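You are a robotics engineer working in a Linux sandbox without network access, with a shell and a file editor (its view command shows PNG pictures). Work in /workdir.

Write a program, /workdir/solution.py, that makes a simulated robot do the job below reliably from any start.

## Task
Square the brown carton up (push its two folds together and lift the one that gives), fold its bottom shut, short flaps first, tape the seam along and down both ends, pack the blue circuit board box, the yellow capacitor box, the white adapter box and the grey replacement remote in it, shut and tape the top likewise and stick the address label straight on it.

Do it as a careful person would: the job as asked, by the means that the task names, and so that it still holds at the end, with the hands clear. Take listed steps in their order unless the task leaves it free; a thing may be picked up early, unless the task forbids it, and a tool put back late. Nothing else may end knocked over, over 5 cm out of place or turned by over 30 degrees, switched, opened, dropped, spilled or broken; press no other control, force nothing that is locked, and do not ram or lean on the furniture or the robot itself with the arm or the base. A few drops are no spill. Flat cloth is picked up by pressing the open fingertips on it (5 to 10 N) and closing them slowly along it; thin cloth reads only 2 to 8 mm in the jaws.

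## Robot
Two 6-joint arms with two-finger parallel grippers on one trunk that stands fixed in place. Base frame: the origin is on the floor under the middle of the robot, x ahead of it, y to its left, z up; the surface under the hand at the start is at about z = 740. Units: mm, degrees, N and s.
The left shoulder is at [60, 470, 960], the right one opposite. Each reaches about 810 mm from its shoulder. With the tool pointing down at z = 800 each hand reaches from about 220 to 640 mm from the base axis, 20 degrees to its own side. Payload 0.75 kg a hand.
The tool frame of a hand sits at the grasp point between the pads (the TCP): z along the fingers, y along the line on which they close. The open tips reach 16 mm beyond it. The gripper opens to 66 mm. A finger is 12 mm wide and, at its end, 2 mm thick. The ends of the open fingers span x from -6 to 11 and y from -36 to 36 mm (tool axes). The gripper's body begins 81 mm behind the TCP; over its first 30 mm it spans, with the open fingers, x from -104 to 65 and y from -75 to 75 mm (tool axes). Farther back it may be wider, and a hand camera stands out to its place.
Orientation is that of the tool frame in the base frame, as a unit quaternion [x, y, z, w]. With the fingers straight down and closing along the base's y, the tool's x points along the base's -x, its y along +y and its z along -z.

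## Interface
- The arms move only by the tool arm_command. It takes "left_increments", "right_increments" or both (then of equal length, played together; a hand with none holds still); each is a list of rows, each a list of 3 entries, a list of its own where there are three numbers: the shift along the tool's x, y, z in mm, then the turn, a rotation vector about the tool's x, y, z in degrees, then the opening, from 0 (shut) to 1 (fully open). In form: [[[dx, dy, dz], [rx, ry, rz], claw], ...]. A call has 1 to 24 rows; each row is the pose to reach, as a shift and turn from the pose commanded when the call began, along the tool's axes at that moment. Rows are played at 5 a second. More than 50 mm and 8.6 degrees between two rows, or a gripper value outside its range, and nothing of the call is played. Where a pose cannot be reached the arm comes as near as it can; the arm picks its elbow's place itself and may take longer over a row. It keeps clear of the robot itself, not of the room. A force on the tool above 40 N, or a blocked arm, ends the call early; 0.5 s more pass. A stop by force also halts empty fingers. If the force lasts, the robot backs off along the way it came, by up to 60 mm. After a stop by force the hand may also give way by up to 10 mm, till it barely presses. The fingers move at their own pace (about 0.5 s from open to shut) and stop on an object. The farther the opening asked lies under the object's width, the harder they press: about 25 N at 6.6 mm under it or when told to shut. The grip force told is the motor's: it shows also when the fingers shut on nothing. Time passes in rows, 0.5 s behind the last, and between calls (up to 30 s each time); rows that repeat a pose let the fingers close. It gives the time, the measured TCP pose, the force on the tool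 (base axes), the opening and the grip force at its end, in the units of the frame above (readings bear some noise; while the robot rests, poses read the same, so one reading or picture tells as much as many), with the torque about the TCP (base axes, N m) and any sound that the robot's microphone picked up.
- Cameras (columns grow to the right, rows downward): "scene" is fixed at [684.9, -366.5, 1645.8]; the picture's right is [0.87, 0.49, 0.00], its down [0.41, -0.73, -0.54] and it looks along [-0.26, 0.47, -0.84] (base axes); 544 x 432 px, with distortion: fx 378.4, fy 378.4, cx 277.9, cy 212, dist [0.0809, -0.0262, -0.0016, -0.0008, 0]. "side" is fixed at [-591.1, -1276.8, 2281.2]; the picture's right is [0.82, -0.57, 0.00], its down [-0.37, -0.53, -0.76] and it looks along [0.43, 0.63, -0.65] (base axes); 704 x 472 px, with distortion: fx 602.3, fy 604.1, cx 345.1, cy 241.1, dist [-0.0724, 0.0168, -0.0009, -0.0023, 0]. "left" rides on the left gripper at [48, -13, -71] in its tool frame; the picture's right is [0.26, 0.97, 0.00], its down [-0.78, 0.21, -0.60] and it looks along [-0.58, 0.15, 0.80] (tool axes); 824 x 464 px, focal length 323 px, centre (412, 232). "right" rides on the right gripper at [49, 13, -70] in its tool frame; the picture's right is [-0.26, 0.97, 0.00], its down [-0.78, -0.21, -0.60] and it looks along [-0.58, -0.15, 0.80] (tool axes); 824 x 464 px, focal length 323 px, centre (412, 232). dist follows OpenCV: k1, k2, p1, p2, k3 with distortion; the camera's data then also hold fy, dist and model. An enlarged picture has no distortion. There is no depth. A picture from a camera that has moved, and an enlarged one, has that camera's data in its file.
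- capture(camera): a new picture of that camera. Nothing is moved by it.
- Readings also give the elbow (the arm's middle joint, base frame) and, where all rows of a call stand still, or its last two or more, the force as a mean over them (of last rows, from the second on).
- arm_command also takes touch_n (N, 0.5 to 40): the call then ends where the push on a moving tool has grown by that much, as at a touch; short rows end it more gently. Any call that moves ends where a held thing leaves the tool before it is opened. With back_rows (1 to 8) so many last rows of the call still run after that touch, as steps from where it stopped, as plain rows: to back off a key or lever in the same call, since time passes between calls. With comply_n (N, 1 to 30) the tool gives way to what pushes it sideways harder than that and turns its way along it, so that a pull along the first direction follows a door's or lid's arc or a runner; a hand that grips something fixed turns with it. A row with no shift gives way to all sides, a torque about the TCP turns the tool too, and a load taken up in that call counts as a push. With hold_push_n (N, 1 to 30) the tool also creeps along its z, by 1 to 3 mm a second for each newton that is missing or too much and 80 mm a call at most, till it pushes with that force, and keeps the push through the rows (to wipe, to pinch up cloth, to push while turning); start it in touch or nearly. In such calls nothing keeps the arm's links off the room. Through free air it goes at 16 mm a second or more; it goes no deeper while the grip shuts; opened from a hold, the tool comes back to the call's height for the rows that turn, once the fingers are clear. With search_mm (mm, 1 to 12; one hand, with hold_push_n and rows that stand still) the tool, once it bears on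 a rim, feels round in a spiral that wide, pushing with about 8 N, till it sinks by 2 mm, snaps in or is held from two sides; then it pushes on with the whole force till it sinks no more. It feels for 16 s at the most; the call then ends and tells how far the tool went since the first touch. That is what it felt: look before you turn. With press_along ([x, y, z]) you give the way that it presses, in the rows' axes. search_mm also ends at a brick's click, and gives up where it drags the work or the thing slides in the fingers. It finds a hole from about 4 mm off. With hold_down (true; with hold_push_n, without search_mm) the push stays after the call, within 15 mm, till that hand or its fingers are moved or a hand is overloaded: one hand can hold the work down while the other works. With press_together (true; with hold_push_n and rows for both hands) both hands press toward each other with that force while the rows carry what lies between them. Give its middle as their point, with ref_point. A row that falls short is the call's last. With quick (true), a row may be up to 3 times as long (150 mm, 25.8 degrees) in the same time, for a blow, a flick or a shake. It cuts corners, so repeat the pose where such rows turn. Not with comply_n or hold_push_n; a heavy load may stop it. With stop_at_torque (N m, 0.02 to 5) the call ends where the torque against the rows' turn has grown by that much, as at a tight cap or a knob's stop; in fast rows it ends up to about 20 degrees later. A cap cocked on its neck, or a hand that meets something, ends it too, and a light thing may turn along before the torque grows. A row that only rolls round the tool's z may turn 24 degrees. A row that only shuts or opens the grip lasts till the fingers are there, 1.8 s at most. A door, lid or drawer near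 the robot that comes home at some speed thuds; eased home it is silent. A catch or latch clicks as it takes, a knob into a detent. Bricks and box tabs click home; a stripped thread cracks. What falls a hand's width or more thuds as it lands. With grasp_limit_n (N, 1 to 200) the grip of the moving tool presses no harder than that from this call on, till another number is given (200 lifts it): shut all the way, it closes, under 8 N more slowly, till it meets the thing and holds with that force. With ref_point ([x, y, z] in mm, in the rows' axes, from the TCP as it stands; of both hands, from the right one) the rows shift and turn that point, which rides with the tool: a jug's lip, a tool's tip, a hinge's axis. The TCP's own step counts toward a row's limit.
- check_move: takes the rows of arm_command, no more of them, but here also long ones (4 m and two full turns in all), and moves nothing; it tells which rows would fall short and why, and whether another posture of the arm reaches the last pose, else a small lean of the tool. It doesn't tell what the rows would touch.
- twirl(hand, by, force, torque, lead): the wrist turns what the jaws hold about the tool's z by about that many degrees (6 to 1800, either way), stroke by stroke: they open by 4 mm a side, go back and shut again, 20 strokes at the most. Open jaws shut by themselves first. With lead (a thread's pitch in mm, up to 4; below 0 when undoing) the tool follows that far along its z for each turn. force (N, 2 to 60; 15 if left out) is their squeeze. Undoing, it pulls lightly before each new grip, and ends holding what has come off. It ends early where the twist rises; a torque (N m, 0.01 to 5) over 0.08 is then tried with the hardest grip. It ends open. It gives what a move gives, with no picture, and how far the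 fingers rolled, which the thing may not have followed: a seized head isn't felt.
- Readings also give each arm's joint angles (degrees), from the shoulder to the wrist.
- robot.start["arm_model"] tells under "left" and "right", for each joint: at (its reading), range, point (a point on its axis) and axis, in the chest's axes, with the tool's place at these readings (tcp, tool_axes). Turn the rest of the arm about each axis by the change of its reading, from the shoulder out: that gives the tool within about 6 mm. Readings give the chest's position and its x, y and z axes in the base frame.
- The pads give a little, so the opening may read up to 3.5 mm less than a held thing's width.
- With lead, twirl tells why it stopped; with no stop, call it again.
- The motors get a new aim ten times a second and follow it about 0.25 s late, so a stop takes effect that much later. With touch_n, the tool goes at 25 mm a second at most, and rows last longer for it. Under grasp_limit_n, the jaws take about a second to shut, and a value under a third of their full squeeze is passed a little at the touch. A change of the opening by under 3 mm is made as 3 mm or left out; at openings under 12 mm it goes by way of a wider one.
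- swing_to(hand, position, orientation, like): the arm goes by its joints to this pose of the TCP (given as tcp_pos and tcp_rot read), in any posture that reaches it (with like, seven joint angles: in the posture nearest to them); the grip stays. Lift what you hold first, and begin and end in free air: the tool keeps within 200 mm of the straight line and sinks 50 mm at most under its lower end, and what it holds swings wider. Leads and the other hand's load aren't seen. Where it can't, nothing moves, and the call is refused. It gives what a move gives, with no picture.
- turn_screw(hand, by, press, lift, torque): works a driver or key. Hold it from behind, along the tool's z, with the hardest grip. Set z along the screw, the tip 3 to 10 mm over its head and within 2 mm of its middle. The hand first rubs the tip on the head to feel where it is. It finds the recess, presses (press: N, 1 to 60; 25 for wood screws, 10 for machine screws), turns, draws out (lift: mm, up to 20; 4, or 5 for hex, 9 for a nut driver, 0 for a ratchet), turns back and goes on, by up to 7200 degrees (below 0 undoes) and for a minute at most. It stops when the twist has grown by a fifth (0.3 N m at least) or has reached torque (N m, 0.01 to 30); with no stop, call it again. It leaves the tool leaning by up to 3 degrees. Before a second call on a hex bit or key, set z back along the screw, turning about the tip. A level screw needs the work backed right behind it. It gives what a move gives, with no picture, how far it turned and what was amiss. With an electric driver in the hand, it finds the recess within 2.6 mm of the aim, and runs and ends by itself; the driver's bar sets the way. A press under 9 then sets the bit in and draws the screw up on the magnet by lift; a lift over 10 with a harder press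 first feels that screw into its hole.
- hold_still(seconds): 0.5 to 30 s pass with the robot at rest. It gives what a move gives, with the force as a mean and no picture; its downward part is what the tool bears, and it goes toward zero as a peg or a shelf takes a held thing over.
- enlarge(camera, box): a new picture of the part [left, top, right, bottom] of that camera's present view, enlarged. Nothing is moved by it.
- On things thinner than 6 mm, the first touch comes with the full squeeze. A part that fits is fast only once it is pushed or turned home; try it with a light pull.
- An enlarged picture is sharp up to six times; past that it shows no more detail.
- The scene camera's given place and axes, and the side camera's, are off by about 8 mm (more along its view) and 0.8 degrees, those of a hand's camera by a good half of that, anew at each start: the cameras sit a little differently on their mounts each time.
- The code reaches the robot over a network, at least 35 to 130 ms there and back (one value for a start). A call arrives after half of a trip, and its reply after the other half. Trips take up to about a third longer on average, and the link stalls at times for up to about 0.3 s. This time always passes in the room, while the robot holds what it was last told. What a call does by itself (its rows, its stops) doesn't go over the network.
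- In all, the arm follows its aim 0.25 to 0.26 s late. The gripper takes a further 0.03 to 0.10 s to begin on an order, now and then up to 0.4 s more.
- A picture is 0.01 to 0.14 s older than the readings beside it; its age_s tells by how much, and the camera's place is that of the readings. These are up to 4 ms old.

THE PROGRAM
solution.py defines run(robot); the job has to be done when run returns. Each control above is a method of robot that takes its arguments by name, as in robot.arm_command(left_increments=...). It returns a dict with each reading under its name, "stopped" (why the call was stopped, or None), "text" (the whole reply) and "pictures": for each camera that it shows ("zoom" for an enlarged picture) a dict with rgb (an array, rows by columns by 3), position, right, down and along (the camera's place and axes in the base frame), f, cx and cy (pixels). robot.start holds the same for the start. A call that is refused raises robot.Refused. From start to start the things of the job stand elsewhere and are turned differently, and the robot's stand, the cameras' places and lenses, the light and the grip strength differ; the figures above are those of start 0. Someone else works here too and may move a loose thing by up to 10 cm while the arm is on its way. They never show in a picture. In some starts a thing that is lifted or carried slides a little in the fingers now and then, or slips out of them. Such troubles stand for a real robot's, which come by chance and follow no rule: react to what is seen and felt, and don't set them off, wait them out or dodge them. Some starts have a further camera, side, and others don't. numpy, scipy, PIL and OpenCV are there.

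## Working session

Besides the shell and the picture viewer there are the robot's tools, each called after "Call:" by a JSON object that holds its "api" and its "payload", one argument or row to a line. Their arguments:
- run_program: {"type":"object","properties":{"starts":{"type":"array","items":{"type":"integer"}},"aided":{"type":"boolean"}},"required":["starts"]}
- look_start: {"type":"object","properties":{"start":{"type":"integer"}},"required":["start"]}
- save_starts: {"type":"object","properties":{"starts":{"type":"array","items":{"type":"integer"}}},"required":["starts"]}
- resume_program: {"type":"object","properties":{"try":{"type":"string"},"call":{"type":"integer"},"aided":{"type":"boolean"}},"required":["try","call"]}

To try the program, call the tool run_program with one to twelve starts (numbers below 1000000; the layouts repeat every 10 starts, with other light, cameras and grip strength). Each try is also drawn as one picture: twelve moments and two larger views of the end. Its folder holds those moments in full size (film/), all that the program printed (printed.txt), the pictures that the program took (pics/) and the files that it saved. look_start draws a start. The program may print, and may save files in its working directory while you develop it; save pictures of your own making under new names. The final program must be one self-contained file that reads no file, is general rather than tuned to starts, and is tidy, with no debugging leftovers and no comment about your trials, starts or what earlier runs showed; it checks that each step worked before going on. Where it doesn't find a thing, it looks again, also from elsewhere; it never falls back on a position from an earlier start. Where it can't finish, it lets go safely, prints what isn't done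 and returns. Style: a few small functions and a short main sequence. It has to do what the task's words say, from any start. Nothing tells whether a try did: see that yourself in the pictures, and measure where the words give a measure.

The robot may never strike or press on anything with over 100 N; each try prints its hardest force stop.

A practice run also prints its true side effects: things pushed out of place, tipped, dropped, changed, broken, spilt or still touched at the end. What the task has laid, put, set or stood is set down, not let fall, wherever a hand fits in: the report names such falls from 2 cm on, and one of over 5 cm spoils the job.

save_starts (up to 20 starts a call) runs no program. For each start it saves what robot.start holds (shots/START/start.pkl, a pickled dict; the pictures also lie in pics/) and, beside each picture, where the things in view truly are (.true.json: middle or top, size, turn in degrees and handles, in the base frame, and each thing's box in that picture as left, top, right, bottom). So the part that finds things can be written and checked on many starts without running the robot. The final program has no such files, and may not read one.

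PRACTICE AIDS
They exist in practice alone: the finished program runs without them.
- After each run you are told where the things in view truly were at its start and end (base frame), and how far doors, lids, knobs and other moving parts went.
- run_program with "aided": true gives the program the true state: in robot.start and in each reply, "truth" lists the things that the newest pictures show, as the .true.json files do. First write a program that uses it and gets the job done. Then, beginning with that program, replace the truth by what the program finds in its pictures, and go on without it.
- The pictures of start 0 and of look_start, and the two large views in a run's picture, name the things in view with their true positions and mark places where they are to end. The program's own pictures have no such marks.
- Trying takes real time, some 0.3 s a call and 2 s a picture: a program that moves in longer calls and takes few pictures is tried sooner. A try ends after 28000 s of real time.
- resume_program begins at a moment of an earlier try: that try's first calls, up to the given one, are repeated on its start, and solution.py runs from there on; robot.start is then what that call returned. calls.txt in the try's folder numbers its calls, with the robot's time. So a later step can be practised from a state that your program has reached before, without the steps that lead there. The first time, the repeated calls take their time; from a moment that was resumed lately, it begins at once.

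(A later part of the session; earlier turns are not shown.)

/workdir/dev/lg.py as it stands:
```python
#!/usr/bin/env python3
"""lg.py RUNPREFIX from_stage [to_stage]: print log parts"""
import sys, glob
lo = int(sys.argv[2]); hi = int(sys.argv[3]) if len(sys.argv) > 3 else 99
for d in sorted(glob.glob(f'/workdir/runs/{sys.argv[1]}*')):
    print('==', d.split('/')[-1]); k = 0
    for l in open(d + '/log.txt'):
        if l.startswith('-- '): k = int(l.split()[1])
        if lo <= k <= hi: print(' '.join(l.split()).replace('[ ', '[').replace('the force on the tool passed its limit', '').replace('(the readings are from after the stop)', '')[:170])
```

Call:
{"api": "run_program", "payload": {
  "starts": [0,1,2,3,6,8],
  "aided": true
}}

```text
start 0: the program ran to its end; ended at 1120 s after 498 calls; force stops 1, the hardest at 40 N; side effects: so label is still touched; so gun is still touched; picture: runs/067_start0/film.png
truly, at the start (base frame, mm): brown carton middle [383.0, 173.0, 742.0], turned -71.0 degrees; blue circuit board box middle [421.0, 536.0, 753.0], turned 1.0 degrees; brown carton inside top [341.0, 158.0, 818.0], turned -71.0 degrees; yellow capacitor box middle [404.0, 434.0, 755.0], turned -85.0 degrees; white adapter box middle [517.0, 406.0, 757.0], turned -98.0 degrees; grey replacement remote middle [389.0, -308.0, 749.0], turned -174.0 degrees; address label middle [603.0, 457.0, 815.0], turned -85.0 degrees; brown carton back bottom flap middle [348.0, 2.0, 751.0], turned to 0.0 degrees (shut 90.0, open 0.0); brown carton back wall middle [432.0, 31.0, 751.0], turned to 178.0 degrees (shut 90.0, open 0.0); brown carton front bottom flap middle [299.0, 144.0, 742.0], turned to 0.0 degrees (shut 90.0, open 0.0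); brown carton left bottom flap middle [292.0, 178.0, 748.0], turned to 0.0 degrees (shut 90.0, open 0.0); brown carton left wall middle [372.0, 206.0, 748.0], turned to 2.0 degrees (shut 90.0, open 0.0); red tape gun middle [474.0, -123.0, 769.0], turned -7.0 degrees; brown carton back top flap middle [516.0, 60.0, 751.0], turned to 0.0 degrees (shut 90.0, open 0.0); brown carton left top flap middle [452.0, 233.0, 748.0], turned to 0.0 degrees (shut 90.0, open 0.0); label feeder middle [629.0, 460.0, 777.0], turned -85.0 degrees
truly, at the end (base frame, mm): brown carton middle [364.0, -44.0, 792.0], turned 162.0 degrees; blue circuit board box middle [385.0, 32.0, 757.0], turned -108.0 degrees; brown carton inside top [387.0, 29.0, 748.0], turned 162.0 degrees; yellow capacitor box middle [454.0, 9.0, 762.0], turned -108.0 degrees; white adapter box middle [517.0, 406.0, 757.0], turned -98.0 degrees; grey replacement remote middle [389.0, -308.0, 749.0], turned -174.0 degrees; address label middle [603.0, 457.0, 818.0], turned -85.0 degrees; label feeder middle [629.0, 460.0, 777.0], turned -85.0 degrees; green polish jar middle [322.0, -538.0, 769.0], turned -90.0 degrees; red screen brush middle [318.0, -478.0, 785.0], turned -90.0 degrees; brown carton back top flap middle [414.0, 128.0, 872.0], turned to -41.8 degrees (shut 90.0, open 0.0); brown carton back wall middle [407.0, 104.0, 792.0], turned to 91.7 degrees (shut 90.0, open 0.0); carton leaflet middle [748.0, 131.0, 873.0], turned -90.0 degrees; brown carton back bottom flap middle [395.0, 68.0, 742.0], turned to 90.1 degrees (shut 90.0, open 0.0); screen care caddy middle [502.0, -465.0, 755.0], turned -90.0 degrees; brown carton left wall middle [492.0, -4.0, 792.0], turned to 88.3 degrees (shut 90.0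, open 0.0)
truly, parts that move: brown carton back bottom flap turns from 90 (shut) to 0 (open) degrees: 0 at the start, -2.5 to 90.4 on the way, 90.1 at the end; brown carton back wall turns from 90 (shut) to 0 (open) degrees: 178 at the start, 45 to 178 on the way, 91.7 at the end; brown carton front bottom flap turns from 90 (shut) to 0 (open) degrees: 0 at the start, -1.5 to 90.4 on the way, 90.2 at the end; brown carton left bottom flap turns from 90 (shut) to 0 (open) degrees: 0 at the start, -0.2 to 142.3 on the way, 89.9 at the end; brown carton left wall turns from 90 (shut) to 0 (open) degrees: 2 at the start, 2 to 135 on the way, 88.3 at the end; brown carton back top flap turns from 90 (shut) to 0 (open) degrees: 0 at the start, -85.6 to 1.9 on the way, -41.8 at the end; brown carton left top flap turns from 90 (shut) to 0 (open) degrees: 0 at the start, -54.6 to 0 on the way, -25.2 at the end; brown carton front top flap turns from 90 (shut) to 0 (open) degrees: 0 at the start, -79.3 to 2.8 on the way, -38.6 at the end
TROUBLE at stage 12 1120.1 the left hand is blocked ['s_white', 'pack', 'pick', 'settle', 'go', 'trace_move']

start 1: the program ran to its end; ended at 1946 s after 864 calls; force stops 2, the hardest at 45 N; side effects: so gun is still touched; picture: runs/067_start1/film.png
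truly, at the start (base frame, mm): brown carton middle [434.0, 219.0, 742.0], turned -74.0 degrees; blue circuit board box middle [374.0, 432.0, 753.0], turned -88.0 degrees; brown carton inside top [391.0, 206.0, 818.0], turned -74.0 degrees; yellow capacitor box middle [481.0, 403.0, 755.0], turned 22.0 degrees; white adapter box middle [512.0, 499.0, 757.0], turned 14.0 degrees; grey replacement remote middle [482.0, -283.0, 749.0], turned -173.0 degrees; address label middle [688.0, 493.0, 815.0], turned -123.0 degrees; brown carton back bottom flap middle [391.0, 50.0, 751.0], turned to 0.0 degrees (shut 90.0, open 0.0); brown carton right bottom flap middle [405.0, 17.0, 744.0], turned to -0.0 degrees (shut 90.0, open 0.0); brown carton back wall middle [477.0, 75.0, 751.0], turned to 178.0 degrees (shut 90.0, open 0.0); brown carton front bottom flap middle [349.0, 194.0, 742.0], turned to 0.0 degrees (shut 90.0, open 0.0); brown carton right wall middle [487.0, 41.0, 744.0], turned to 2.0 degrees (shut 90.0, open 0.0); brown carton left bottom flap middle [343.0, 228.0, 748.0], turned to 0.0 degrees (shut 90.0, open 0.0); brown carton left wall middle [424.0, 253.0, 748.0], turned to 2.0 degrees (shut 90.0, open 0.0); red tape gun middle [497.0, -148.0, 769.0], turned 11.0 degrees; brown carton back top flap middle [562.0, 100.0, 751.0], turned to 0.0 degrees (shut 90.0, open 0.0)
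truly, at the end (base frame, mm): brown carton middle [370.0, -125.0, 792.0], turned 156.0 degrees; blue circuit board box middle [402.0, -50.0, 757.0], turned -115.0 degrees; brown carton inside top [401.0, -55.0, 748.0], turned 156.0 degrees; yellow capacitor box middle [465.0, -78.0, 762.0], turned -114.0 degrees; white adapter box middle [338.0, -22.0, 764.0], turned -118.0 degrees; grey replacement remote middle [401.0, -62.0, 789.0], turned 155.0 degrees; address label middle [688.0, 493.0, 815.0], turned -123.0 degrees; green polish jar middle [372.0, -538.0, 769.0], turned -90.0 degrees; red screen brush middle [368.0, -478.0, 785.0], turned -90.0 degrees; brown carton back top flap middle [412.0, -17.0, 843.0], turned to 90.3 degrees (shut 90.0, open 0.0); brown carton back wall middle [428.0, 17.0, 792.0], turned to 92.0 degrees (shut 90.0, open 0.0); brown carton right top flap middle [332.0, -22.0, 839.0], turned to 90.0 degrees (shut 90.0, open 0.0); screen care caddy middle [552.0, -465.0, 755.0], turned -90.0 degrees; brown carton right wall middle [297.0, -8.0, 792.0], turned to 88.0 degrees (shut 90.0, open 0.0)
truly, parts that move: brown carton back bottom flap turns from 90 (shut) to 0 (open) degrees: 0 at the start, -2.7 to 90.5 on the way, 90 at the end; brown carton right bottom flap turns from 90 (shut) to 0 (open) degrees: -0 at the start, -0 to 153.7 on the way, 89.7 at the end; brown carton back wall turns from 90 (shut) to 0 (open) degrees: 178 at the start, 45 to 178 on the way, 92 at the end; brown carton front bottom flap turns from 90 (shut) to 0 (open) degrees: 0 at the start, -1.5 to 90.4 on the way, 90 at the end; brown carton right wall turns from 90 (shut) to 0 (open) degrees: 2 at the start, 2 to 135 on the way, 88 at the end; brown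 carton left bottom flap turns from 90 (shut) to 0 (open) degrees: 0 at the start, -0.4 to 143.6 on the way, 89.7 at the end; brown carton left wall turns from 90 (shut) to 0 (open) degrees: 2 at the start, 2 to 135 on the way, 88 at the end; brown carton back top flap turns from 90 (shut) to 0 (open) degrees: 0 at the start, -87.4 to 90.3 on the way, 90.3 at the end
TROUBLE at stage 16 1946.0 the tape does not hold ['s_tape2', 'tape']

start 2: the program ran to its end; ended at 1905 s after 863 calls; force stops 0; side effects: so gun is still touched; picture: runs/067_start2/film.png
truly, at the start (base frame, mm): blue circuit board box middle [407.0, 483.0, 753.0], turned -96.0 degrees; brown carton inside top [460.0, 241.0, 818.0], turned -111.0 degrees; yellow capacitor box middle [521.0, 541.0, 755.0], turned 51.0 degrees; white adapter box middle [526.0, 425.0, 757.0], turned -94.0 degrees; grey replacement remote middle [469.0, -316.0, 749.0], turned 173.0 degrees; address label middle [679.0, 530.0, 815.0], turned -93.0 degrees; brown carton right bottom flap middle [357.0, 82.0, 744.0], turned to -0.0 degrees (shut 90.0, open 0.0); brown carton back bottom flap middle [366.0, 116.0, 751.0], turned to 0.0 degrees (shut 90.0, open 0.0); brown carton right wall middle [436.0, 52.0, 744.0], turned to 2.0 degrees (shut 90.0, open 0.0); brown carton back wall middle [449.0, 85.0, 751.0], turned to 178.0 degrees (shut 90.0, open 0.0); brown carton back top flap middle [532.0, 53.0, 751.0], turned to 0.0 degrees (shut 90.0, open 0.0); brown carton front bottom flap middle [419.0, 256.0, 742.0], turned to 0.0 degrees (shut 90.0, open 0.0); red tape gun middle [502.0, -151.0, 769.0], turned 0.0 degrees; brown carton left bottom flap middle [435.0, 288.0, 748.0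], turned to 0.0 degrees (shut 90.0, open 0.0); brown carton left wall middle [514.0, 258.0, 748.0], turned to 2.0 degrees (shut 90.0, open 0.0); brown carton front top flap middle [585.0, 193.0, 742.0], turned to 0.0 degrees (shut 90.0, open 0.0)
truly, at the end (base frame, mm): brown carton middle [368.0, -128.0, 792.0], turned 156.0 degrees; blue circuit board box middle [399.0, -50.0, 757.0], turned -114.0 degrees; brown carton inside top [399.0, -58.0, 748.0], turned 156.0 degrees; yellow capacitor box middle [462.0, -86.0, 762.0], turned 67.0 degrees; white adapter box middle [333.0, -22.0, 764.0], turned -115.0 degrees; grey replacement remote middle [398.0, -66.0, 789.0], turned 156.0 degrees; address label middle [679.0, 530.0, 815.0], turned -93.0 degrees; green polish jar middle [372.0, -538.0, 769.0], turned -90.0 degrees; red screen brush middle [368.0, -478.0, 785.0], turned -90.0 degrees; brown carton back top flap middle [411.0, -21.0, 843.0], turned to 90.3 degrees (shut 90.0, open 0.0); brown carton back wall middle [427.0, 14.0, 792.0], turned to 91.5 degrees (shut 90.0, open 0.0); screen care caddy middle [552.0, -465.0, 755.0], turned -90.0 degrees
truly, parts that move: brown carton right bottom flap turns from 90 (shut) to 0 (open) degrees: -0 at the start, -0 to 151.9 on the way, 89.7 at the end; brown carton back bottom flap turns from 90 (shut) to 0 (open) degrees: 0 at the start, -2.6 to 90.4 on the way, 90 at the end; brown carton right wall turns from 90 (shut) to 0 (open) degrees: 2 at the start, 2 to 135 on the way, 88.5 at the end; brown carton back wall turns from 90 (shut) to 0 (open) degrees: 178 at the start, 45 to 178 on the way, 91.5 at the end; brown carton back top flap turns from 90 (shut) to 0 (open) degrees: 0 at the start,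 -87.1 to 90.3 on the way, 90.3 at the end; brown carton front bottom flap turns from 90 (shut) to 0 (open) degrees: 0 at the start, -1.5 to 90.5 on the way, 90 at the end; brown carton left bottom flap turns from 90 (shut) to 0 (open) degrees: 0 at the start, -0.5 to 143.3 on the way, 89.7 at the end; brown carton left wall turns from 90 (shut) to 0 (open) degrees: 2 at the start, 2 to 135 on the way, 88.5 at the end
TROUBLE at stage 16 1905.4 the tape does not hold ['s_tape2', 'tape']

start 3: the program ran to its end; ended at 191 s after 117 calls; force stops 0; side effects: none; picture: runs/067_start3/film.png
truly, at the start (base frame, mm): brown carton middle [421.0, 206.0, 742.0], turned -83.0 degrees; blue circuit board box middle [353.0, 543.0, 753.0], turned 30.0 degrees; brown carton inside top [376.0, 201.0, 818.0], turned -83.0 degrees; yellow capacitor box middle [340.0, 414.0, 755.0], turned -103.0 degrees; white adapter box middle [496.0, 416.0, 757.0], turned -49.0 degrees; grey replacement remote middle [451.0, -303.0, 749.0], turned -15.0 degrees; address label middle [614.0, 496.0, 815.0], turned -73.0 degrees; brown carton back bottom flap middle [350.0, 47.0, 751.0], turned to 0.0 degrees (shut 90.0, open 0.0); brown carton back wall middle [438.0, 58.0, 751.0], turned to 178.0 degrees (shut 90.0, open 0.0); brown carton right wall middle [442.0, 23.0, 744.0], turned to 2.0 degrees (shut 90.0, open 0.0); brown carton front bottom flap middle [332.0, 196.0, 742.0], turned to 0.0 degrees (shut 90.0, open 0.0); brown carton left bottom flap middle [332.0, 231.0, 748.0], turned to 0.0 degrees (shut 90.0, open 0.0); red tape gun middle [466.0, -152.0, 769.0], turned 0.0 degrees; brown carton back top flap middle [526.0, 68.0, 751.0], turned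 to 0.0 degrees (shut 90.0, open 0.0); brown carton left wall middle [417.0, 241.0, 748.0], turned to 2.0 degrees (shut 90.0, open 0.0); brown carton front top flap middle [509.0, 217.0, 742.0], turned to 0.0 degrees (shut 90.0, open 0.0)
truly, at the end (base frame, mm): blue circuit board box middle [353.0, 543.0, 753.0], turned 30.0 degrees; brown carton inside top [376.0, 201.0, 818.0], turned -83.0 degrees; yellow capacitor box middle [340.0, 414.0, 755.0], turned -103.0 degrees; white adapter box middle [496.0, 416.0, 757.0], turned -49.0 degrees; grey replacement remote middle [451.0, -306.0, 749.0], turned -12.0 degrees; address label middle [614.0, 496.0, 815.0], turned -73.0 degrees; red tape gun middle [383.0, -232.0, 769.0], turned 15.0 degrees; brown carton right bottom flap middle [358.0, 13.0, 744.0], turned to -0.0 degrees (shut 90.0, open 0.0); brown carton right wall middle [442.0, 23.0, 744.0], turned to 2.0 degrees (shut 90.0, open 0.0); brown carton back bottom flap middle [350.0, 47.0, 751.0], turned to 0.0 degrees (shut 90.0, open 0.0); brown carton back wall middle [438.0, 58.0, 751.0], turned to 178.0 degrees (shut 90.0, open 0.0); brown carton right top flap middle [527.0, 33.0, 744.0], turned to -0.0 degrees (shut 90.0, open 0.0); brown carton back top flap middle [526.0, 68.0, 751.0], turned to 0.0 degrees (shut 90.0, open 0.0); brown carton left wall middle [417.0, 241.0, 748.0], turned to 2.0 degrees (shut 90.0, open 0.0); brown carton left bottom flap middle [332.0, 231.0, 748.0], turned to 0.0 degrees (shut 90.0, open 0.0); red screen brush middle [318.0, -478.0, 785.0], turned -90.0 degrees
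truly, parts that move: brown carton back bottom flap turns from 90 (shut) to 0 (open) degrees: 0 at the start, 0 to 0 on the way, 0 at the end; brown carton back wall turns from 90 (shut) to 0 (open) degrees: 178 at the start, 178 to 178 on the way, 178 at the end; brown carton right wall turns from 90 (shut) to 0 (open) degrees: 2 at the start, 2 to 2 on the way, 2 at the end; brown carton front bottom flap turns from 90 (shut) to 0 (open) degrees: 0 at the start, 0 to 0 on the way, 0 at the end; brown carton left bottom flap turns from 90 (shut) to 0 (open) degrees: 0 at the start, 0 to 0 on the way, 0 at the end; brown carton back top flap turns from 90 (shut) to 0 (open) degrees: 0 at the start, 0 to 0 on the way, 0 at the end; brown carton left wall turns from 90 (shut) to 0 (open) degrees: 2 at the start, 2 to 2 on the way, 2 at the end; brown carton front top flap turns from 90 (shut) to 0 (open) degrees: 0 at the start, 0 to 0 on the way, 0 at the end
TROUBLE at stage 1 190.8 the right hand is blocked ['clear_gun_away', 'take_gun', 'shift', 'go', 'trace_move']

start 6: the program ran to its end; ended at 1881 s after 852 calls; force stops 0; side effects: so gun is still touched; picture: runs/067_start6/film.png
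truly, at the start (base frame, mm): brown carton middle [522.0, 225.0, 742.0], turned -96.0 degrees; blue circuit board box middle [369.0, 466.0, 753.0], turned -83.0 degrees; brown carton inside top [478.0, 229.0, 818.0], turned -96.0 degrees; yellow capacitor box middle [471.0, 470.0, 755.0], turned -104.0 degrees; white adapter box middle [558.0, 489.0, 757.0], turned -82.0 degrees; grey replacement remote middle [599.0, -285.0, 749.0], turned -13.0 degrees; address label middle [665.0, 526.0, 815.0], turned -114.0 degrees; brown carton back bottom flap middle [419.0, 84.0, 751.0], turned to 0.0 degrees (shut 90.0, open 0.0); brown carton right bottom flap middle [420.0, 49.0, 744.0], turned to -0.0 degrees (shut 90.0, open 0.0); brown carton right wall middle [504.0, 40.0, 744.0], turned to 2.0 degrees (shut 90.0, open 0.0); brown carton back wall middle [508.0, 76.0, 751.0], turned to 178.0 degrees (shut 90.0, open 0.0); brown carton front bottom flap middle [434.0, 233.0, 742.0], turned to 0.0 degrees (shut 90.0, open 0.0); brown carton left bottom flap middle [441.0, 268.0, 748.0], turned to 0.0 degrees (shut 90.0, open 0.0); red tape gun middle [512.0, -129.0, 769.0], turned -13.0 degrees; brown carton right top flap middle [589.0, 32.0, 744.0], turned to -0.0 degrees (shut 90.0, open 0.0); brown carton back top flap middle [596.0, 67.0, 751.0], turned to 0.0 degrees (shut 90.0, open 0.0)
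truly, at the end (base frame, mm): brown carton middle [372.0, -130.0, 792.0], turned 155.0 degrees; blue circuit board box middle [403.0, -57.0, 757.0], turned -116.0 degrees; brown carton inside top [405.0, -61.0, 748.0], turned 155.0 degrees; yellow capacitor box middle [467.0, -90.0, 762.0], turned -114.0 degrees; white adapter box middle [340.0, -18.0, 764.0], turned -117.0 degrees; grey replacement remote middle [396.0, -65.0, 789.0], turned -26.0 degrees; address label middle [665.0, 526.0, 815.0], turned -114.0 degrees; green polish jar middle [372.0, -538.0, 769.0], turned -90.0 degrees; red screen brush middle [368.0, -478.0, 785.0], turned -90.0 degrees; brown carton back top flap middle [417.0, -24.0, 843.0], turned to 90.3 degrees (shut 90.0, open 0.0); brown carton back wall middle [434.0, 11.0, 792.0], turned to 91.5 degrees (shut 90.0, open 0.0); brown carton right top flap middle [336.0, -28.0, 839.0], turned to 90.0 degrees (shut 90.0, open 0.0); screen care caddy middle [552.0, -465.0, 755.0], turned -90.0 degrees; brown carton right wall middle [301.0, -13.0, 792.0], turned to 88.5 degrees (shut 90.0, open 0.0)
truly, parts that move: brown carton back bottom flap turns from 90 (shut) to 0 (open) degrees: 0 at the start, -2.5 to 90.5 on the way, 90 at the end; brown carton right bottom flap turns from 90 (shut) to 0 (open) degrees: -0 at the start, -0 to 153.1 on the way, 89.7 at the end; brown carton right wall turns from 90 (shut) to 0 (open) degrees: 2 at the start, 2 to 135 on the way, 88.5 at the end; brown carton back wall turns from 90 (shut) to 0 (open) degrees: 178 at the start, 45 to 178 on the way, 91.5 at the end; brown carton front bottom flap turns from 90 (shut) to 0 (open) degrees: 0 at the start, -1.5 to 90.5 on the way, 90 at the end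; brown carton left bottom flap turns from 90 (shut) to 0 (open) degrees: 0 at the start, 0 to 143.1 on the way, 89.7 at the end; brown carton right top flap turns from 90 (shut) to 0 (open) degrees: -0 at the start, -9.6 to 119.9 on the way, 90 at the end; brown carton back top flap turns from 90 (shut) to 0 (open) degrees: 0 at the start, -88.6 to 90.3 on the way, 90.3 at the end
TROUBLE at stage 16 1880.9 the tape does not hold ['s_tape2', 'tape']

start 8: the program ran to its end; ended at 1859 s after 853 calls; force stops 0; side effects: so gun is still touched; picture: runs/067_start8/film.png
truly, at the start (base frame, mm): brown carton middle [412.0, 220.0, 742.0], turned -91.0 degrees; blue circuit board box middle [409.0, 531.0, 753.0], turned -24.0 degrees; brown carton inside top [367.0, 221.0, 818.0], turned -91.0 degrees; yellow capacitor box middle [395.0, 393.0, 755.0], turned -31.0 degrees; white adapter box middle [513.0, 410.0, 757.0], turned -62.0 degrees; grey replacement remote middle [383.0, -254.0, 749.0], turned 172.0 degrees; address label middle [653.0, 489.0, 815.0], turned -105.0 degrees; brown carton back bottom flap middle [321.0, 71.0, 751.0], turned to 0.0 degrees (shut 90.0, open 0.0); brown carton right bottom flap middle [325.0, 36.0, 744.0], turned to -0.0 degrees (shut 90.0, open 0.0); brown carton back wall middle [410.0, 70.0, 751.0], turned to 178.0 degrees (shut 90.0, open 0.0); brown carton right wall middle [410.0, 35.0, 744.0], turned to 2.0 degrees (shut 90.0, open 0.0); brown carton right top flap middle [494.0, 34.0, 744.0], turned to -0.0 degrees (shut 90.0, open 0.0); brown carton front bottom flap middle [323.0, 221.0, 742.0], turned to 0.0 degrees (shut 90.0, open 0.0); brown carton back top flap middle [499.0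, 69.0, 751.0], turned to 0.0 degrees (shut 90.0, open 0.0); red tape gun middle [442.0, -138.0, 769.0], turned 0.0 degrees; brown carton left bottom flap middle [327.0, 256.0, 748.0], turned to 0.0 degrees (shut 90.0, open 0.0)
truly, at the end (base frame, mm): brown carton middle [380.0, -126.0, 792.0], turned 156.0 degrees; blue circuit board box middle [409.0, -52.0, 757.0], turned -115.0 degrees; brown carton inside top [411.0, -56.0, 748.0], turned 156.0 degrees; yellow capacitor box middle [471.0, -85.0, 762.0], turned -113.0 degrees; white adapter box middle [342.0, -21.0, 764.0], turned -116.0 degrees; grey replacement remote middle [408.0, -63.0, 789.0], turned 156.0 degrees; address label middle [653.0, 489.0, 815.0], turned -105.0 degrees; green polish jar middle [322.0, -538.0, 769.0], turned -90.0 degrees; red screen brush middle [318.0, -478.0, 785.0], turned -90.0 degrees; screen care caddy middle [502.0, -465.0, 755.0], turned -90.0 degrees; brown carton back top flap middle [421.0, -18.0, 843.0], turned to 90.3 degrees (shut 90.0, open 0.0); brown carton back wall middle [437.0, 16.0, 792.0], turned to 92.5 degrees (shut 90.0, open 0.0); brown carton right top flap middle [342.0, -23.0, 839.0], turned to 90.0 degrees (shut 90.0, open 0.0); brown carton right wall middle [307.0, -9.0, 792.0], turned to 87.5 degrees (shut 90.0, open 0.0); label feeder middle [678.0, 482.0, 777.0], turned -105.0 degrees; carton leaflet middle [730.0, 174.0, 873.0], turned -88.0 degrees
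truly, parts that move: brown carton back bottom flap turns from 90 (shut) to 0 (open) degrees: 0 at the start, -2.7 to 90.4 on the way, 90 at the end; brown carton right bottom flap turns from 90 (shut) to 0 (open) degrees: -0 at the start, -0 to 152.7 on the way, 89.7 at the end; brown carton back wall turns from 90 (shut) to 0 (open) degrees: 178 at the start, 45 to 178 on the way, 92.5 at the end; brown carton right wall turns from 90 (shut) to 0 (open) degrees: 2 at the start, 2 to 135 on the way, 87.5 at the end; brown carton right top flap turns from 90 (shut) to 0 (open) degrees: -0 at the start, -65 to 120 on the way, 90 at the end; brown carton front bottom flap turns from 90 (shut) to 0 (open) degrees: 0 at the start, -1.5 to 90.4 on the way, 90 at the end; brown carton back top flap turns from 90 (shut) to 0 (open) degrees: 0 at the start, -88.8 to 90.7 on the way, 90.3 at the end; brown carton left bottom flap turns from 90 (shut) to 0 (open) degrees: 0 at the start, -0.5 to 142.5 on the way, 89.7 at the end
TROUBLE at stage 16 1859.4 the tape does not hold ['s_tape2', 'tape']
```

```bash
cd /workdir/dev && ./lg.py 067_start8 5 && ./lg.py 067_start3 0
```

```text
== 067_start8
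-- 5 s_ends
21 440s box [384.4 -75.6 -26.5 92.1 6.6 0.9 -0.5 2.9] q0.96 3 | c[355 -145 866]y-26t90 w91
22 470s box [401.1 -64.3 -25.8 91.7 6.2 0.8 -0.1 2.3] q0.96 3 | c[371 -133 866]y-25t90 w90
23 491s ends l:e[0 0 0]F[12 -13 2]w0 r:e[3 -4 -1]F[-11 -2 3]w0 c[372 -135 866]y-22t90 lb142 rb153 w92
-- 6 s_sides
24 599s box [400.3 -66.5 -23. 89.3 79. 90.7 -1.9 0.5] q0.97 3 | c[371 -135 866]y-23t90 lb95 rb96 w87
25 618s both l:e[1 2 -1]F[3 -2 16]w0 r:e[-2 -1 -1]F[-3 -2 14]w0 c[370 -136 866]y-23t90 fb90 bb90 w88 rb93 lb90
-- 7 s_tape
26 662s box [400. -66.5 -22.9 89.3 88.8 89.8 55. 54.7] q0.97 3 | c[371 -136 866]y-23t90 fb53 bb53 w88 lb89 rb93
27 676s straddle l:e[0 4 -5]F[-2 -5 24]w45 c[370 -137 866]y-23t90 lb90 w87 fb90 bb90 rb93
28 686s gun [16.8 -168. 892.6 20.3] q0.91 2 | red ta[21 -167 862]y20.0t0
29 703s held [-191.2 32.4 -4.1 -1.4 4.6 -0.4] q0.98 1 | red ta[331 -367 1045]y-114.0t55
30 707s held [-192.5 31.8 -2.7 -0.5 5.2 0. ] q0.98 1 | red ta[548 -132 1067]y-10.0t94
31 711s near l:e[0 5 -5]F[-1 0 21]w45 r:e[1 0 -1]F[-2 -1 -8]w22 ROLLER[143 3 -58] lean13 tilt-1 yaw-1 c[371 -136 866]y-23t90 lb90 w87 fb90 bb90 rb93
32 723s along l:e[0 5 -5]F[-1 0 21]w45 r:e[0 0 0]F[4 4 6]w22 ROLLER[40 -1 7] lean27 tilt-0 yaw-0 c[371 -136 866]y-23t90 lb91 w87 fb90 bb90 rb93
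33 723s held [-193.8 32.6 -3.3 -0.3 4.8 2.7] q0.98 1 | red ta[418 -76 1079]y-23.0t90
34 745s edge l:e[1 2 1]F[-1 1 19]w0 r:e[-7 4 2]F[2 -9 -5]w22 ROLLER[-139 3 11] lean55 tilt-1 yaw-0 c[370 -137 866]y-23t90 bb90 w87 rb93 fb90 lb91
35 745s held [-194.8 30.8 -3.8 0.5 3.6 -1.9] q0.98 1 | red ta[193 21 1058]y-23.0t91
36 750s down l:e[0 3 0]F[0 1 18]w0 r:e[5 3 14]F[-1 2 8]w23 ROLLER[-84 12 6] lean73 tilt-0 yaw2 c[370 -137 866]y-23t90 bb90 w87 rb93 fb90 lb91
37 757s again l:e[0 3 0]F[-1 2 18]w0 r:e[-7 5 1]F[0 2 -1]w22 ROLLER[-132 8 -42] lean58 tilt-1 yaw1 c[370 -137 866]y-23t90 bb90 w87 rb93 fb90 lb91
TXT 762.2 heard: snap
38 765s cut l:e[1 3 0]F[-1 1 17]w0 r:e[-7 6 4]F[-5 3 -4]w22 ROLLER[-133 5 -48] lean18 tilt-0 yaw0 c[370 -137 866]y-23t90 bb90 w87 rb93 fb90 lb91
stuck [True, True, True, True, True]
39 780s held [-203.7 33.7 -4.6 -1.6 5.4 -0.9] q0.97 1 | red ta[22 -161 965]y22.0t4
40 786s laid l:e[2 1 8]F[4 -3 -1]w0 c[371 -135 866]y-23t90 bb90 red ta[21 -168 861]y20.0t0 rb93 fb90 w87 lb90
41 790s gun [17.3 -168.7 892.4 20.3] q0.87 2 | red ta[21 -168 862]y20.0t0
42 805s box [400.1 -66.6 -22.9 89.2 96.1 91.8 96.3 89.9] q0.96 3 | c[371 -135 866]y-23t90 w87 bb90 lb90 fb90 rb93
-- 8 s_flip
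43 805s box [400.1 -66.4 -22.9 89.3 95.7 89.5 97.9 88.6] q0.96 3 | c[371 -135 866]y-23t90 w87 bb90 lb90
44 844s over l:e[2 2 -5]F[14 11 -5]w66 r:e[0 0 -4]F[-7 -16 -7]w66 c[367 -45 906]y160t91 w87 fb90 bb90 lb90 rb90
-- 9 s_splay
45 861s box [386.4 27.4 -20.3 93. 0.8 0.4 -0.1 -3.5] q0.95 3 | c[367 -46 792]y160t90 w87 fb90 bb90 lb90 rb90
46 890s splay l:e[2 0 5]F[2 0 7]w0 r:e[0 3 12]F[0 0 8]w0 c[367 -46 792]y160t90 bt-89 ft-82 w87 bb90 fb90 rb90
47 915s box [386.4 28.1 -20. 93.3 0.7 0.5 -40. -39. ] q0.96 3 | c[367 -46 792]y160t90 bt-44 ft-40 w87 bb90 fb90 lb90
48 936s splay l:e[3 1 2]F[3 -2 5]w0 r:e[3 -1 15]F[-6 -5 5]w0 c[362 -43 792]y160t90 rt-65 lt-55 w87 rb90 lb90 bt-44 ft-39
-- 10 s_blue
49 954s box [381.8 31.5 -19.7 93.4 -27.5 -29.8 -39.8 -38.7] q0.96 3 | c[364 -43 792]y161t90 rt-30 lt-25 bt-44 w87 ft-39 rb90 lb90 fb90 bb90
50 962s blue box_r200 [403.8 529.5 768.9 335.5] q0.66 1 | blue c[409 531 753]y-24.0t0
51 969s blue box_r110 [402.5 531.1 771.4 335.9] q0.73 1 | blue c[409 531 753]y-24.0t0
52 973s blue box_r110 [402.7 531.2 769.2 336. ] q0.72 1 | blue c[409 531 753]y-24.0t0
53 982s grasp l:e[0 -1 0]F[1 0 7]w54 c[364 -43 792]y161t90 blue c[408 530 753]y-24.0t0 bt-44 w87
54 984s blue box_r25 [403.1 530.5 823.4 336.2] q0.60 1 | blue c[407 531 810]y-24.0t1
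55 998s down l:e[2 1 1]F[1 -2 4]w54 c[364 -43 792]y161t90 blue c[387 33 758]y-110.0t0 bb90 fb90 w87 rb90 lb90 bt-44 ft-40
56 1002s blue box_r60 [383.8 32.2 772.3 250. ] q0.64 1 | blue c[387 33 757]y-110.0t0
-- 11 s_yellow
57 1008s box [382.3 31.6 -19.9 93.4 -27.3 -30.5 -40. -39.2] q0.89 3 | c[364 -43 792]y161t90 bt-44 rt-30 w87 lt-25 bb90
58 1016s yellow box_r200 [386.7 391.9 778.1 329.6] q0.78 1 | yellow[395 393 755]y-31.0t0
59 1021s yellow box_r110 [388.2 392.8 775.1 329.4] q0.77 1 | yellow[395 393 755]y-31.0t0
60 1025s yellow box_r110 [388.8 392.5 773.3 329.5] q0.75 1 | yellow[395 393 755]y-31.0t0
61 1033s grasp l:e[1 -1 0]F[-1 0 8]w48 c[364 -43 792]y161t90 yellow[394 392 755]y-31.0t0 bt-44 w87 bb90 rb90 rt-30
62 1035s yellow box_r25 [388.9 391.3 827.2 329.3] q0.71 1 | yellow[393 392 812]y-31.0t0
63 1046s down l:e[1 -2 2]F[0 0 4]w48 c[363 -44 792]y161t90 yellow[450 6 771]y-110.0t20 lb90 w87 fb90 bb90 lt-25 rb90 ft-46 bt-43
64 1050s yellow box_r60 [446.9 7.9 784.9 72. ] q0.66 1 | yellow[451 5 762]y-108.0t0
-- 12 s_white
65 1056s box [381.9 30.5 -19.5 93.4 -27. -29.7 -39.9 -38.4] q0.87 3 | c[363 -44 792]y161t90 bt-43 rt-30 w87 lt-25 bb90
66 1064s white box_r200 [664.4 512.9 774.2 255.2] q0.66 1 | white [513 410 757]y-62.0t0
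67 1074s white box_r110 [671.5 432.1 775.3 344.9] q0.45 1 | white [513 410 757]y-62.0t0
68 1084s white box_r200 [509.5 408.9 773.2 297.6] q0.76 1 | white [513 410 757]y-62.0t0
69 1091s white box_r110 [509.3 408. 772.1 297.6] q0.78 1 | white [513 410 757]y-62.0t0
70 1095s white box_r110 [509.2 408.3 772.5 297.3] q0.65 1 | white [513 410 757]y-62.0t0
71 1102s grasp l:e[1 0 -1]F[2 0 8]w51 c[363 -44 792]y161t90 white [513 410 757]y-62.0t0 bt-43 bb90 rb90 lb90
72 1104s white box_r25 [539.2 364.7 820.9 15.8] q0.43 1 | white [511 410 812]y-62.0t1
73 1117s down l:e[0 -1 2]F[2 -2 4]w51 c[363 -44 792]y161t90 white [320 56 772]y-110.0t20 rb90 bb90 fb90 rt-30 lb90 bt-43 ft-43
74 1121s white box_r60 [313.7 55.3 783. 250.3] q0.74 1 | white [317 57 764]y-110.0t0
-- 13 s_remote
75 1127s box [381.7 30.7 -19.5 93.4 -27.2 -30.1 -39.7 -38.4] q0.82 3 | c[363 -44 792]y161t90 bt-43 rt-30 w87 lt-25 bb90
76 1138s remote_r200 [374.9 -254.4 759.4 171.7] q0.72 1 | grey r[383 -254 749]y172.0t0
77 1142s remote_r110 [374.8 -254.5 760.4 171.7] q0.77 1 | grey r[383 -254 749]y172.0t0
78 1146s remote_r110 [374.8 -254.8 760.2 171.7] q0.74 1 | grey r[383 -254 749]y172.0t0
79 1155s grasp r:e[1 0 0]F[-2 -3 5]w41 c[363 -44 792]y161t90 grey r[383 -254 749]y172.0t0 ft-40 fb90 lb90 w87 bt-43 lt-25
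80 1156s remote_r25 [374.8 -255.1 818.9 171.5] q0.51 1 | grey r[382 -255 808]y172.0t0
81 1167s down r:e[-1 1 2]F[2 2 7]w41 c[363 -44 792]y161t90 grey r[385 21 793]y161.0t8 fb90 bb90 w87 rb90 lb90 ft-40 bt-43
82 1170s remote_r60 [337.6 -18.2 805.5 -2.3] q0.29 1 | grey r[386 20 789]y160.0t2
-- 14 s_ends2
83 1183s box [381.8 29.8 -19.9 93.3 -26.8 -29.7 -39.4 -39.4] q0.80 3 | c[363 -45 792]y160t90 bt-43 rt-30 w87 ft-40 lt-25 bb90
84 1218s box [403.1 -61.3 -26.1 93.2 -25.7 -32.6 -40.1 -39.6] q0.82 3 | c[375 -133 792]y155t90 bt-43 w87 lt-25 rt-30 ft-39 bb90 rb90 lb90 fb90
85 1239s ends l:e[2 2 -1]F[6 -6 9]w0 r:e[1 -4 -2]F[1 3 5]w0 c[375 -133 792]y154t90 rt120 lt121 w87 rb90 lb90 bt-43 ft-39
-- 15 s_sides2
86 1348s box [402.2 -60.7 -26.7 93.2 67.8 73.7 -40. -37.1] q0.91 3 | c[375 -132 792]y154t90 rt72 lt74 w88 rb90 lb90 bt-43 ft-39 bb90 fb90
87 1368s wedge l:e[-2 0 -2]F[0 0 2]w0 r:e[-2 -3 -6]F[-4 -5 3]w65 c[377 -126 792]y154t90 bt-43 lt106 rt107 w88 fb90 bb90 ft-39 lb90 rb90
88 1372s l68 l:e[-10 1 -17]F[-5 6 8]w0 r:e[-2 0 -5]F[-1 -3 2]w64 c[378 -124 792]y155t90 bt91 lt105 rt106 w88 fb90 bb90 ft-39 lb90 rb90
89 1383s both l:e[-2 0 -1]F[-4 3 16]w0 r:e[-2 1 -1]F[-5 -2 12]w0 c[378 -124 792]y155t90 bt90 ft90 rt90 w88 lt90 bb90 fb90
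-- 16 s_tape2
90 1426s box [404.1 -53.6 -24.9 92.7 94.2 88.3 54.4 53.8] q0.94 3 | c[378 -124 792]y155t90 bt53 ft53 rt89 w88 lt89 bb90 fb90 lb90
91 1440s straddle l:e[1 8 -4]F[-3 2 25]w46 c[378 -124 792]y155t90 rt90 w88 bt90 ft90 rb90 bb90 fb90 lt90
92 1450s gun [16.8 -168.9 892.6 20.2] q0.89 2 | red ta[20 -168 862]y20.0t0
93 1468s held [-190.7 32. -5.6 -1.3 3.7 -0.5] q0.98 1 | red ta[332 -368 1046]y-115.0t54
94 1472s held [-191.3 31.5 -4.3 -0.2 4.6 -0.2] q0.98 1 | red ta[554 -123 989]y-12.0t94
95 1476s near l:e[1 8 -4]F[-2 4 23]w46 r:e[-1 0 -2]F[-8 -6 -5]w22 ROLLER[139 -1 -60] lean13 tilt-0 yaw1 c[378 -124 792]y155t90 rt90 w88 bt90 ft90 rb90 bb90 lt90
96 1488s along l:e[1 8 -5]F[-2 3 23]w46 r:e[0 -2 1]F[5 5 8]w22 ROLLER[40 -4 7] lean28 tilt-0 yaw-0 c[378 -125 792]y155t90 rt90 w88 bt90 ft90 rb90 bb90 fb90
97 1488s held [-194.4 32.3 -6.7 1.2 5.4 3.6] q0.98 1 | red ta[423 -68 1005]y-25.0t90
98 1510s edge l:e[1 3 1]F[0 2 21]w0 r:e[-4 4 2]F[1 -8 -3]w22 ROLLER[-138 4 14] lean56 tilt-1 yaw-0 c[378 -125 792]y155t90 bt90 w88 lt90 ft90 rt90 bb90 lb90
99 1510s held [-196. 31.7 -6.8 0.5 5.4 0.1] q0.98 1 | red ta[205 42 985]y-25.0t91
100 1515s down l:e[1 3 1]F[0 2 20]w0 r:e[9 3 13]F[-2 1 7]w23 ROLLER[-85 7 6] lean73 tilt1 yaw0 c[378 -125 792]y155t90 bt90 w88 lt90 ft90 rt90 bb90 lb90
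101 1522s again l:e[1 3 1]F[-1 3 21]w0 r:e[-2 4 2]F[0 1 -1]w22 ROLLER[-131 5 -40] lean59 tilt-1 yaw-0 c[378 -125 792]y155t90 bt90 w88 lt90 ft90 rt90 bb90 lb90
TXT 1527.4 heard: snap
102 1530s cut l:e[1 3 1]F[0 1 19]w0 r:e[-6 6 6]F[-4 10 0]w23 ROLLER[-144 5 -48] lean16 tilt-0 yaw2 c[378 -125 792]y155t90 bt90 w88 lt90 ft90 rt90 bb90 lb90
stuck [False, True, True, True, True]
103 1546s held [-199.4 34. -6.8 -1.2 4.7 0.1] q0.96 1 | red ta[21 -162 969]y22.0t2
104 1552s laid l:e[2 1 4]F[2 -3 -2]w0 c[378 -125 792]y155t90 bt90 red ta[22 -167 861]y20.0t0 lt90 ft90 w88 rt90 bb90 lb90
105 1556s gun [17.8 -168.2 892.6 20.5] q0.90 2 | red ta[22 -167 862]y20.0t0
106 1571s box [404.3 -54.7 -25.3 93.3 92.9 91.9 83.3 71.8] q0.92 3 | c[378 -125 792]y155t90 bt90 w88 rt90 ft90 lt90 fb90
107 1585s straddle l:e[-3 6 -4]F[-6 8 23]w45 c[378 -125 792]y155t90 rt90 w88 bt90 ft90 rb90 bb90 fb90 lt90
108 1595s gun [18. -168. 892.6 20.5] q0.86 2 | red ta[21 -167 862]y20.0t0
109 1613s held [-192. 32.3 -3.9 -1.1 5.1 -0.2] q0.98 1 | red ta[333 -364 1043]y-116.0t55
110 1617s held [-192.2 32. -2.8 -0.5 5.4 -0.1] q0.98 1 | red ta[551 -121 989]y-14.0t93
111 1620s near l:e[-2 5 -4]F[-5 6 25]w45 r:e[1 1 -1]F[-8 -6 -5]w22 ROLLER[134 2 -58] lean12 tilt-1 yaw-0 c[379 -125 792]y155t90 rt90 w87 bt90 ft90 rb90 bb90 lt90
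112 1632s along l:e[-2 5 -4]F[-4 5 24]w45 r:e[0 0 0]F[5 5 8]w23 ROLLER[38 -4 6] lean28 tilt-0 yaw-0 c[379 -125 792]y155t90 rt90 w87 bt90 ft90 rb90 bb90 fb90
113 1632s held [-193.8 32.9 -4.8 1. 5.9 5.6] q0.98 1 | red ta[423 -67 1004]y-25.0t90
114 1655s edge l:e[1 2 1]F[0 4 20]w0 r:e[-4 4 -3]F[1 -6 -4]w22 ROLLER[-138 0 8] lean56 tilt0 yaw-1 c[379 -125 792]y155t90 bt90 w87 lt90 ft90 rt90 bb90 lb90
115 1655s held [-196.6 31.8 -5.6 0.5 6.1 -0. ] q0.98 1 | red ta[206 40 979]y-26.0t90
116 1660s down l:e[1 2 1]F[-1 2 22]w0 r:e[-1 1 -7]F[-6 1 0]w23 ROLLER[-129 -5 -60] lean55 tilt2 yaw-1 c[379 -125 792]y155t90 bt90 w87 lt90 ft90 rt90 bb90 lb90
TXT 1665.1 heard: snap, rip, rip
117 1666s again l:e[1 2 1]F[0 3 20]w0 r:e[-3 2 -3]F[-1 2 0]w23 ROLLER[-151 0 -63] lean51 tilt1 yaw-0 c[379 -126 792]y155t90 bt90 w87 lt90 ft90 rt90 bb90 lb90
TXT 1671.9 heard: snap
118 1675s cut l:e[1 1 1]F[-1 2 19]w0 r:e[-4 6 3]F[-2 11 -1]w23 ROLLER[-148 5 -50] lean15 tilt0 yaw1 c[379 -126 792]y155t90 bt90 w88 lt90 ft90 rt90 bb90 lb90
stuck [False, True, True, True, False]
119 1690s held [-202.8 34. -4.7 -1.1 5.4 -0.3] q0.98 1 | red ta[23 -164 961]y21.0t5
120 1696s laid l:e[2 -1 4]F[4 -4 -2]w0 c[379 -125 792]y156t90 bt90 red ta[21 -168 861]y20.0t0 lt90 ft90 w88 rt90 bb90 lb90
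121 1700s gun [16.9 -169.4 892.8 20.1] q0.90 2 | red ta[21 -168 862]y20.0t0
122 1715s box [405.3 -55.5 -24.6 92.8 93.2 88.5 82.8 74.1] q0.92 3 | c[379 -125 792]y156t90 bt90 w88 rt90 ft90 lt90 fb90
123 1730s straddle l:e[-3 6 -4]F[-6 6 23]w45 c[379 -125 792]y156t90 rt90 w88 bt90 ft90 rb90 bb90 fb90 lt90
124 1739s gun [17. -169.1 893. 20.1] q0.88 2 | red ta[20 -168 862]y20.0t0
125 1757s held [-192.1 32.1 -3.9 -0.9 5.2 -0.3] q0.98 1 | red ta[334 -365 1042]y-115.0t55
126 1761s held [-192.4 31.6 -3. -0.3 5.8 0. ] q0.98 1 | red ta[554 -122 988]y-14.0t93
127 1764s near l:e[-3 5 -4]F[-5 7 25]w46 r:e[0 -1 -1]F[-9 -6 -6]w22 ROLLER[139 -3 -59] lean13 tilt-0 yaw1 c[380 -126 792]y156t90 rt90 w87 bt90 ft90 rb90 bb90 lt90
128 1776s along l:e[-3 5 -4]F[-4 6 24]w46 r:e[0 -2 1]F[5 5 7]w22 ROLLER[38 -5 7] lean28 tilt0 yaw-1 c[380 -126 792]y156t90 rt90 w87 bt90 ft90 rb90 bb90 fb90
129 1776s held [-195. 32.5 -4.3 1.2 6.6 3.7] q0.98 1 | red ta[424 -68 1005]y-25.0t90
130 1799s edge l:e[1 2 2]F[-1 2 22]w0 r:e[-3 3 1]F[3 -10 -5]w22 ROLLER[-135 2 14] lean56 tilt-0 yaw-1 c[380 -126 792]y156t90 bt90 w87 lt90 ft90 rt90 bb90 lb90
131 1799s held [-195.8 31.2 -5. 0.4 6.7 0.1] q0.98 1 | red ta[206 37 984]y-25.0t90
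132 1804s down l:e[1 2 2]F[0 2 20]w0 r:e[9 2 14]F[-3 -1 8]w23 ROLLER[-85 6 6] lean73 tilt1 yaw-1 c[380 -126 792]y156t90 bt90 w87 lt90 ft90 rt90 bb90 lb90
133 1811s again l:e[1 3 1]F[-2 4 20]w0 r:e[-3 3 2]F[-1 1 0]w22 ROLLER[-132 3 -42] lean58 tilt0 yaw-1 c[380 -126 792]y156t90 bt90 w87 lt90 ft90 rt90 bb90 lb90
TXT 1816.1 heard: snap
134 1819s cut l:e[1 3 1]F[-1 2 20]w0 r:e[-6 6 6]F[-5 9 -1]w23 ROLLER[-141 4 -49] lean16 tilt0 yaw1 c[380 -126 792]y156t90 bt90 w87 lt90 ft90 rt90 bb90 lb90
stuck [False, True, True, True, True]
135 1834s held [-201.4 34.1 -1.2 -1.7 6.9 0.1] q0.93 1 | red ta[22 -162 961]y22.0t6
136 1840s laid l:e[3 0 4]F[2 -2 -3]w0 c[380 -126 792]y156t90 bt90 red ta[22 -169 861]y20.0t0 lt90 ft90 w88 rt90 bb90 lb90
137 1844s gun [17.8 -169.5 892.8 20. ] q0.89 2 | red ta[22 -169 862]y20.0t0
TROUBLE at stage 16 1859.4 the tape does not hold
== 067_start3
-- 0 calibrate
calibration 18053 0.18 3388 4002
-- 1 clear_gun_away
1 150s gun [473. -150.7 800. 0.1] q0.92 2 | red ta[466 -152 769]y0.0t0
2 180s gun [472.7 -149.8 798. 0.6] q0.94 2 | red ta[466 -152 769]y0.0t0
STOP 190.8 stopped in row 7 (right hand): the held thing left the tool; the commanded pose is now the measured one
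TROUBLE at stage 1 190.8 the right hand is blocked
```

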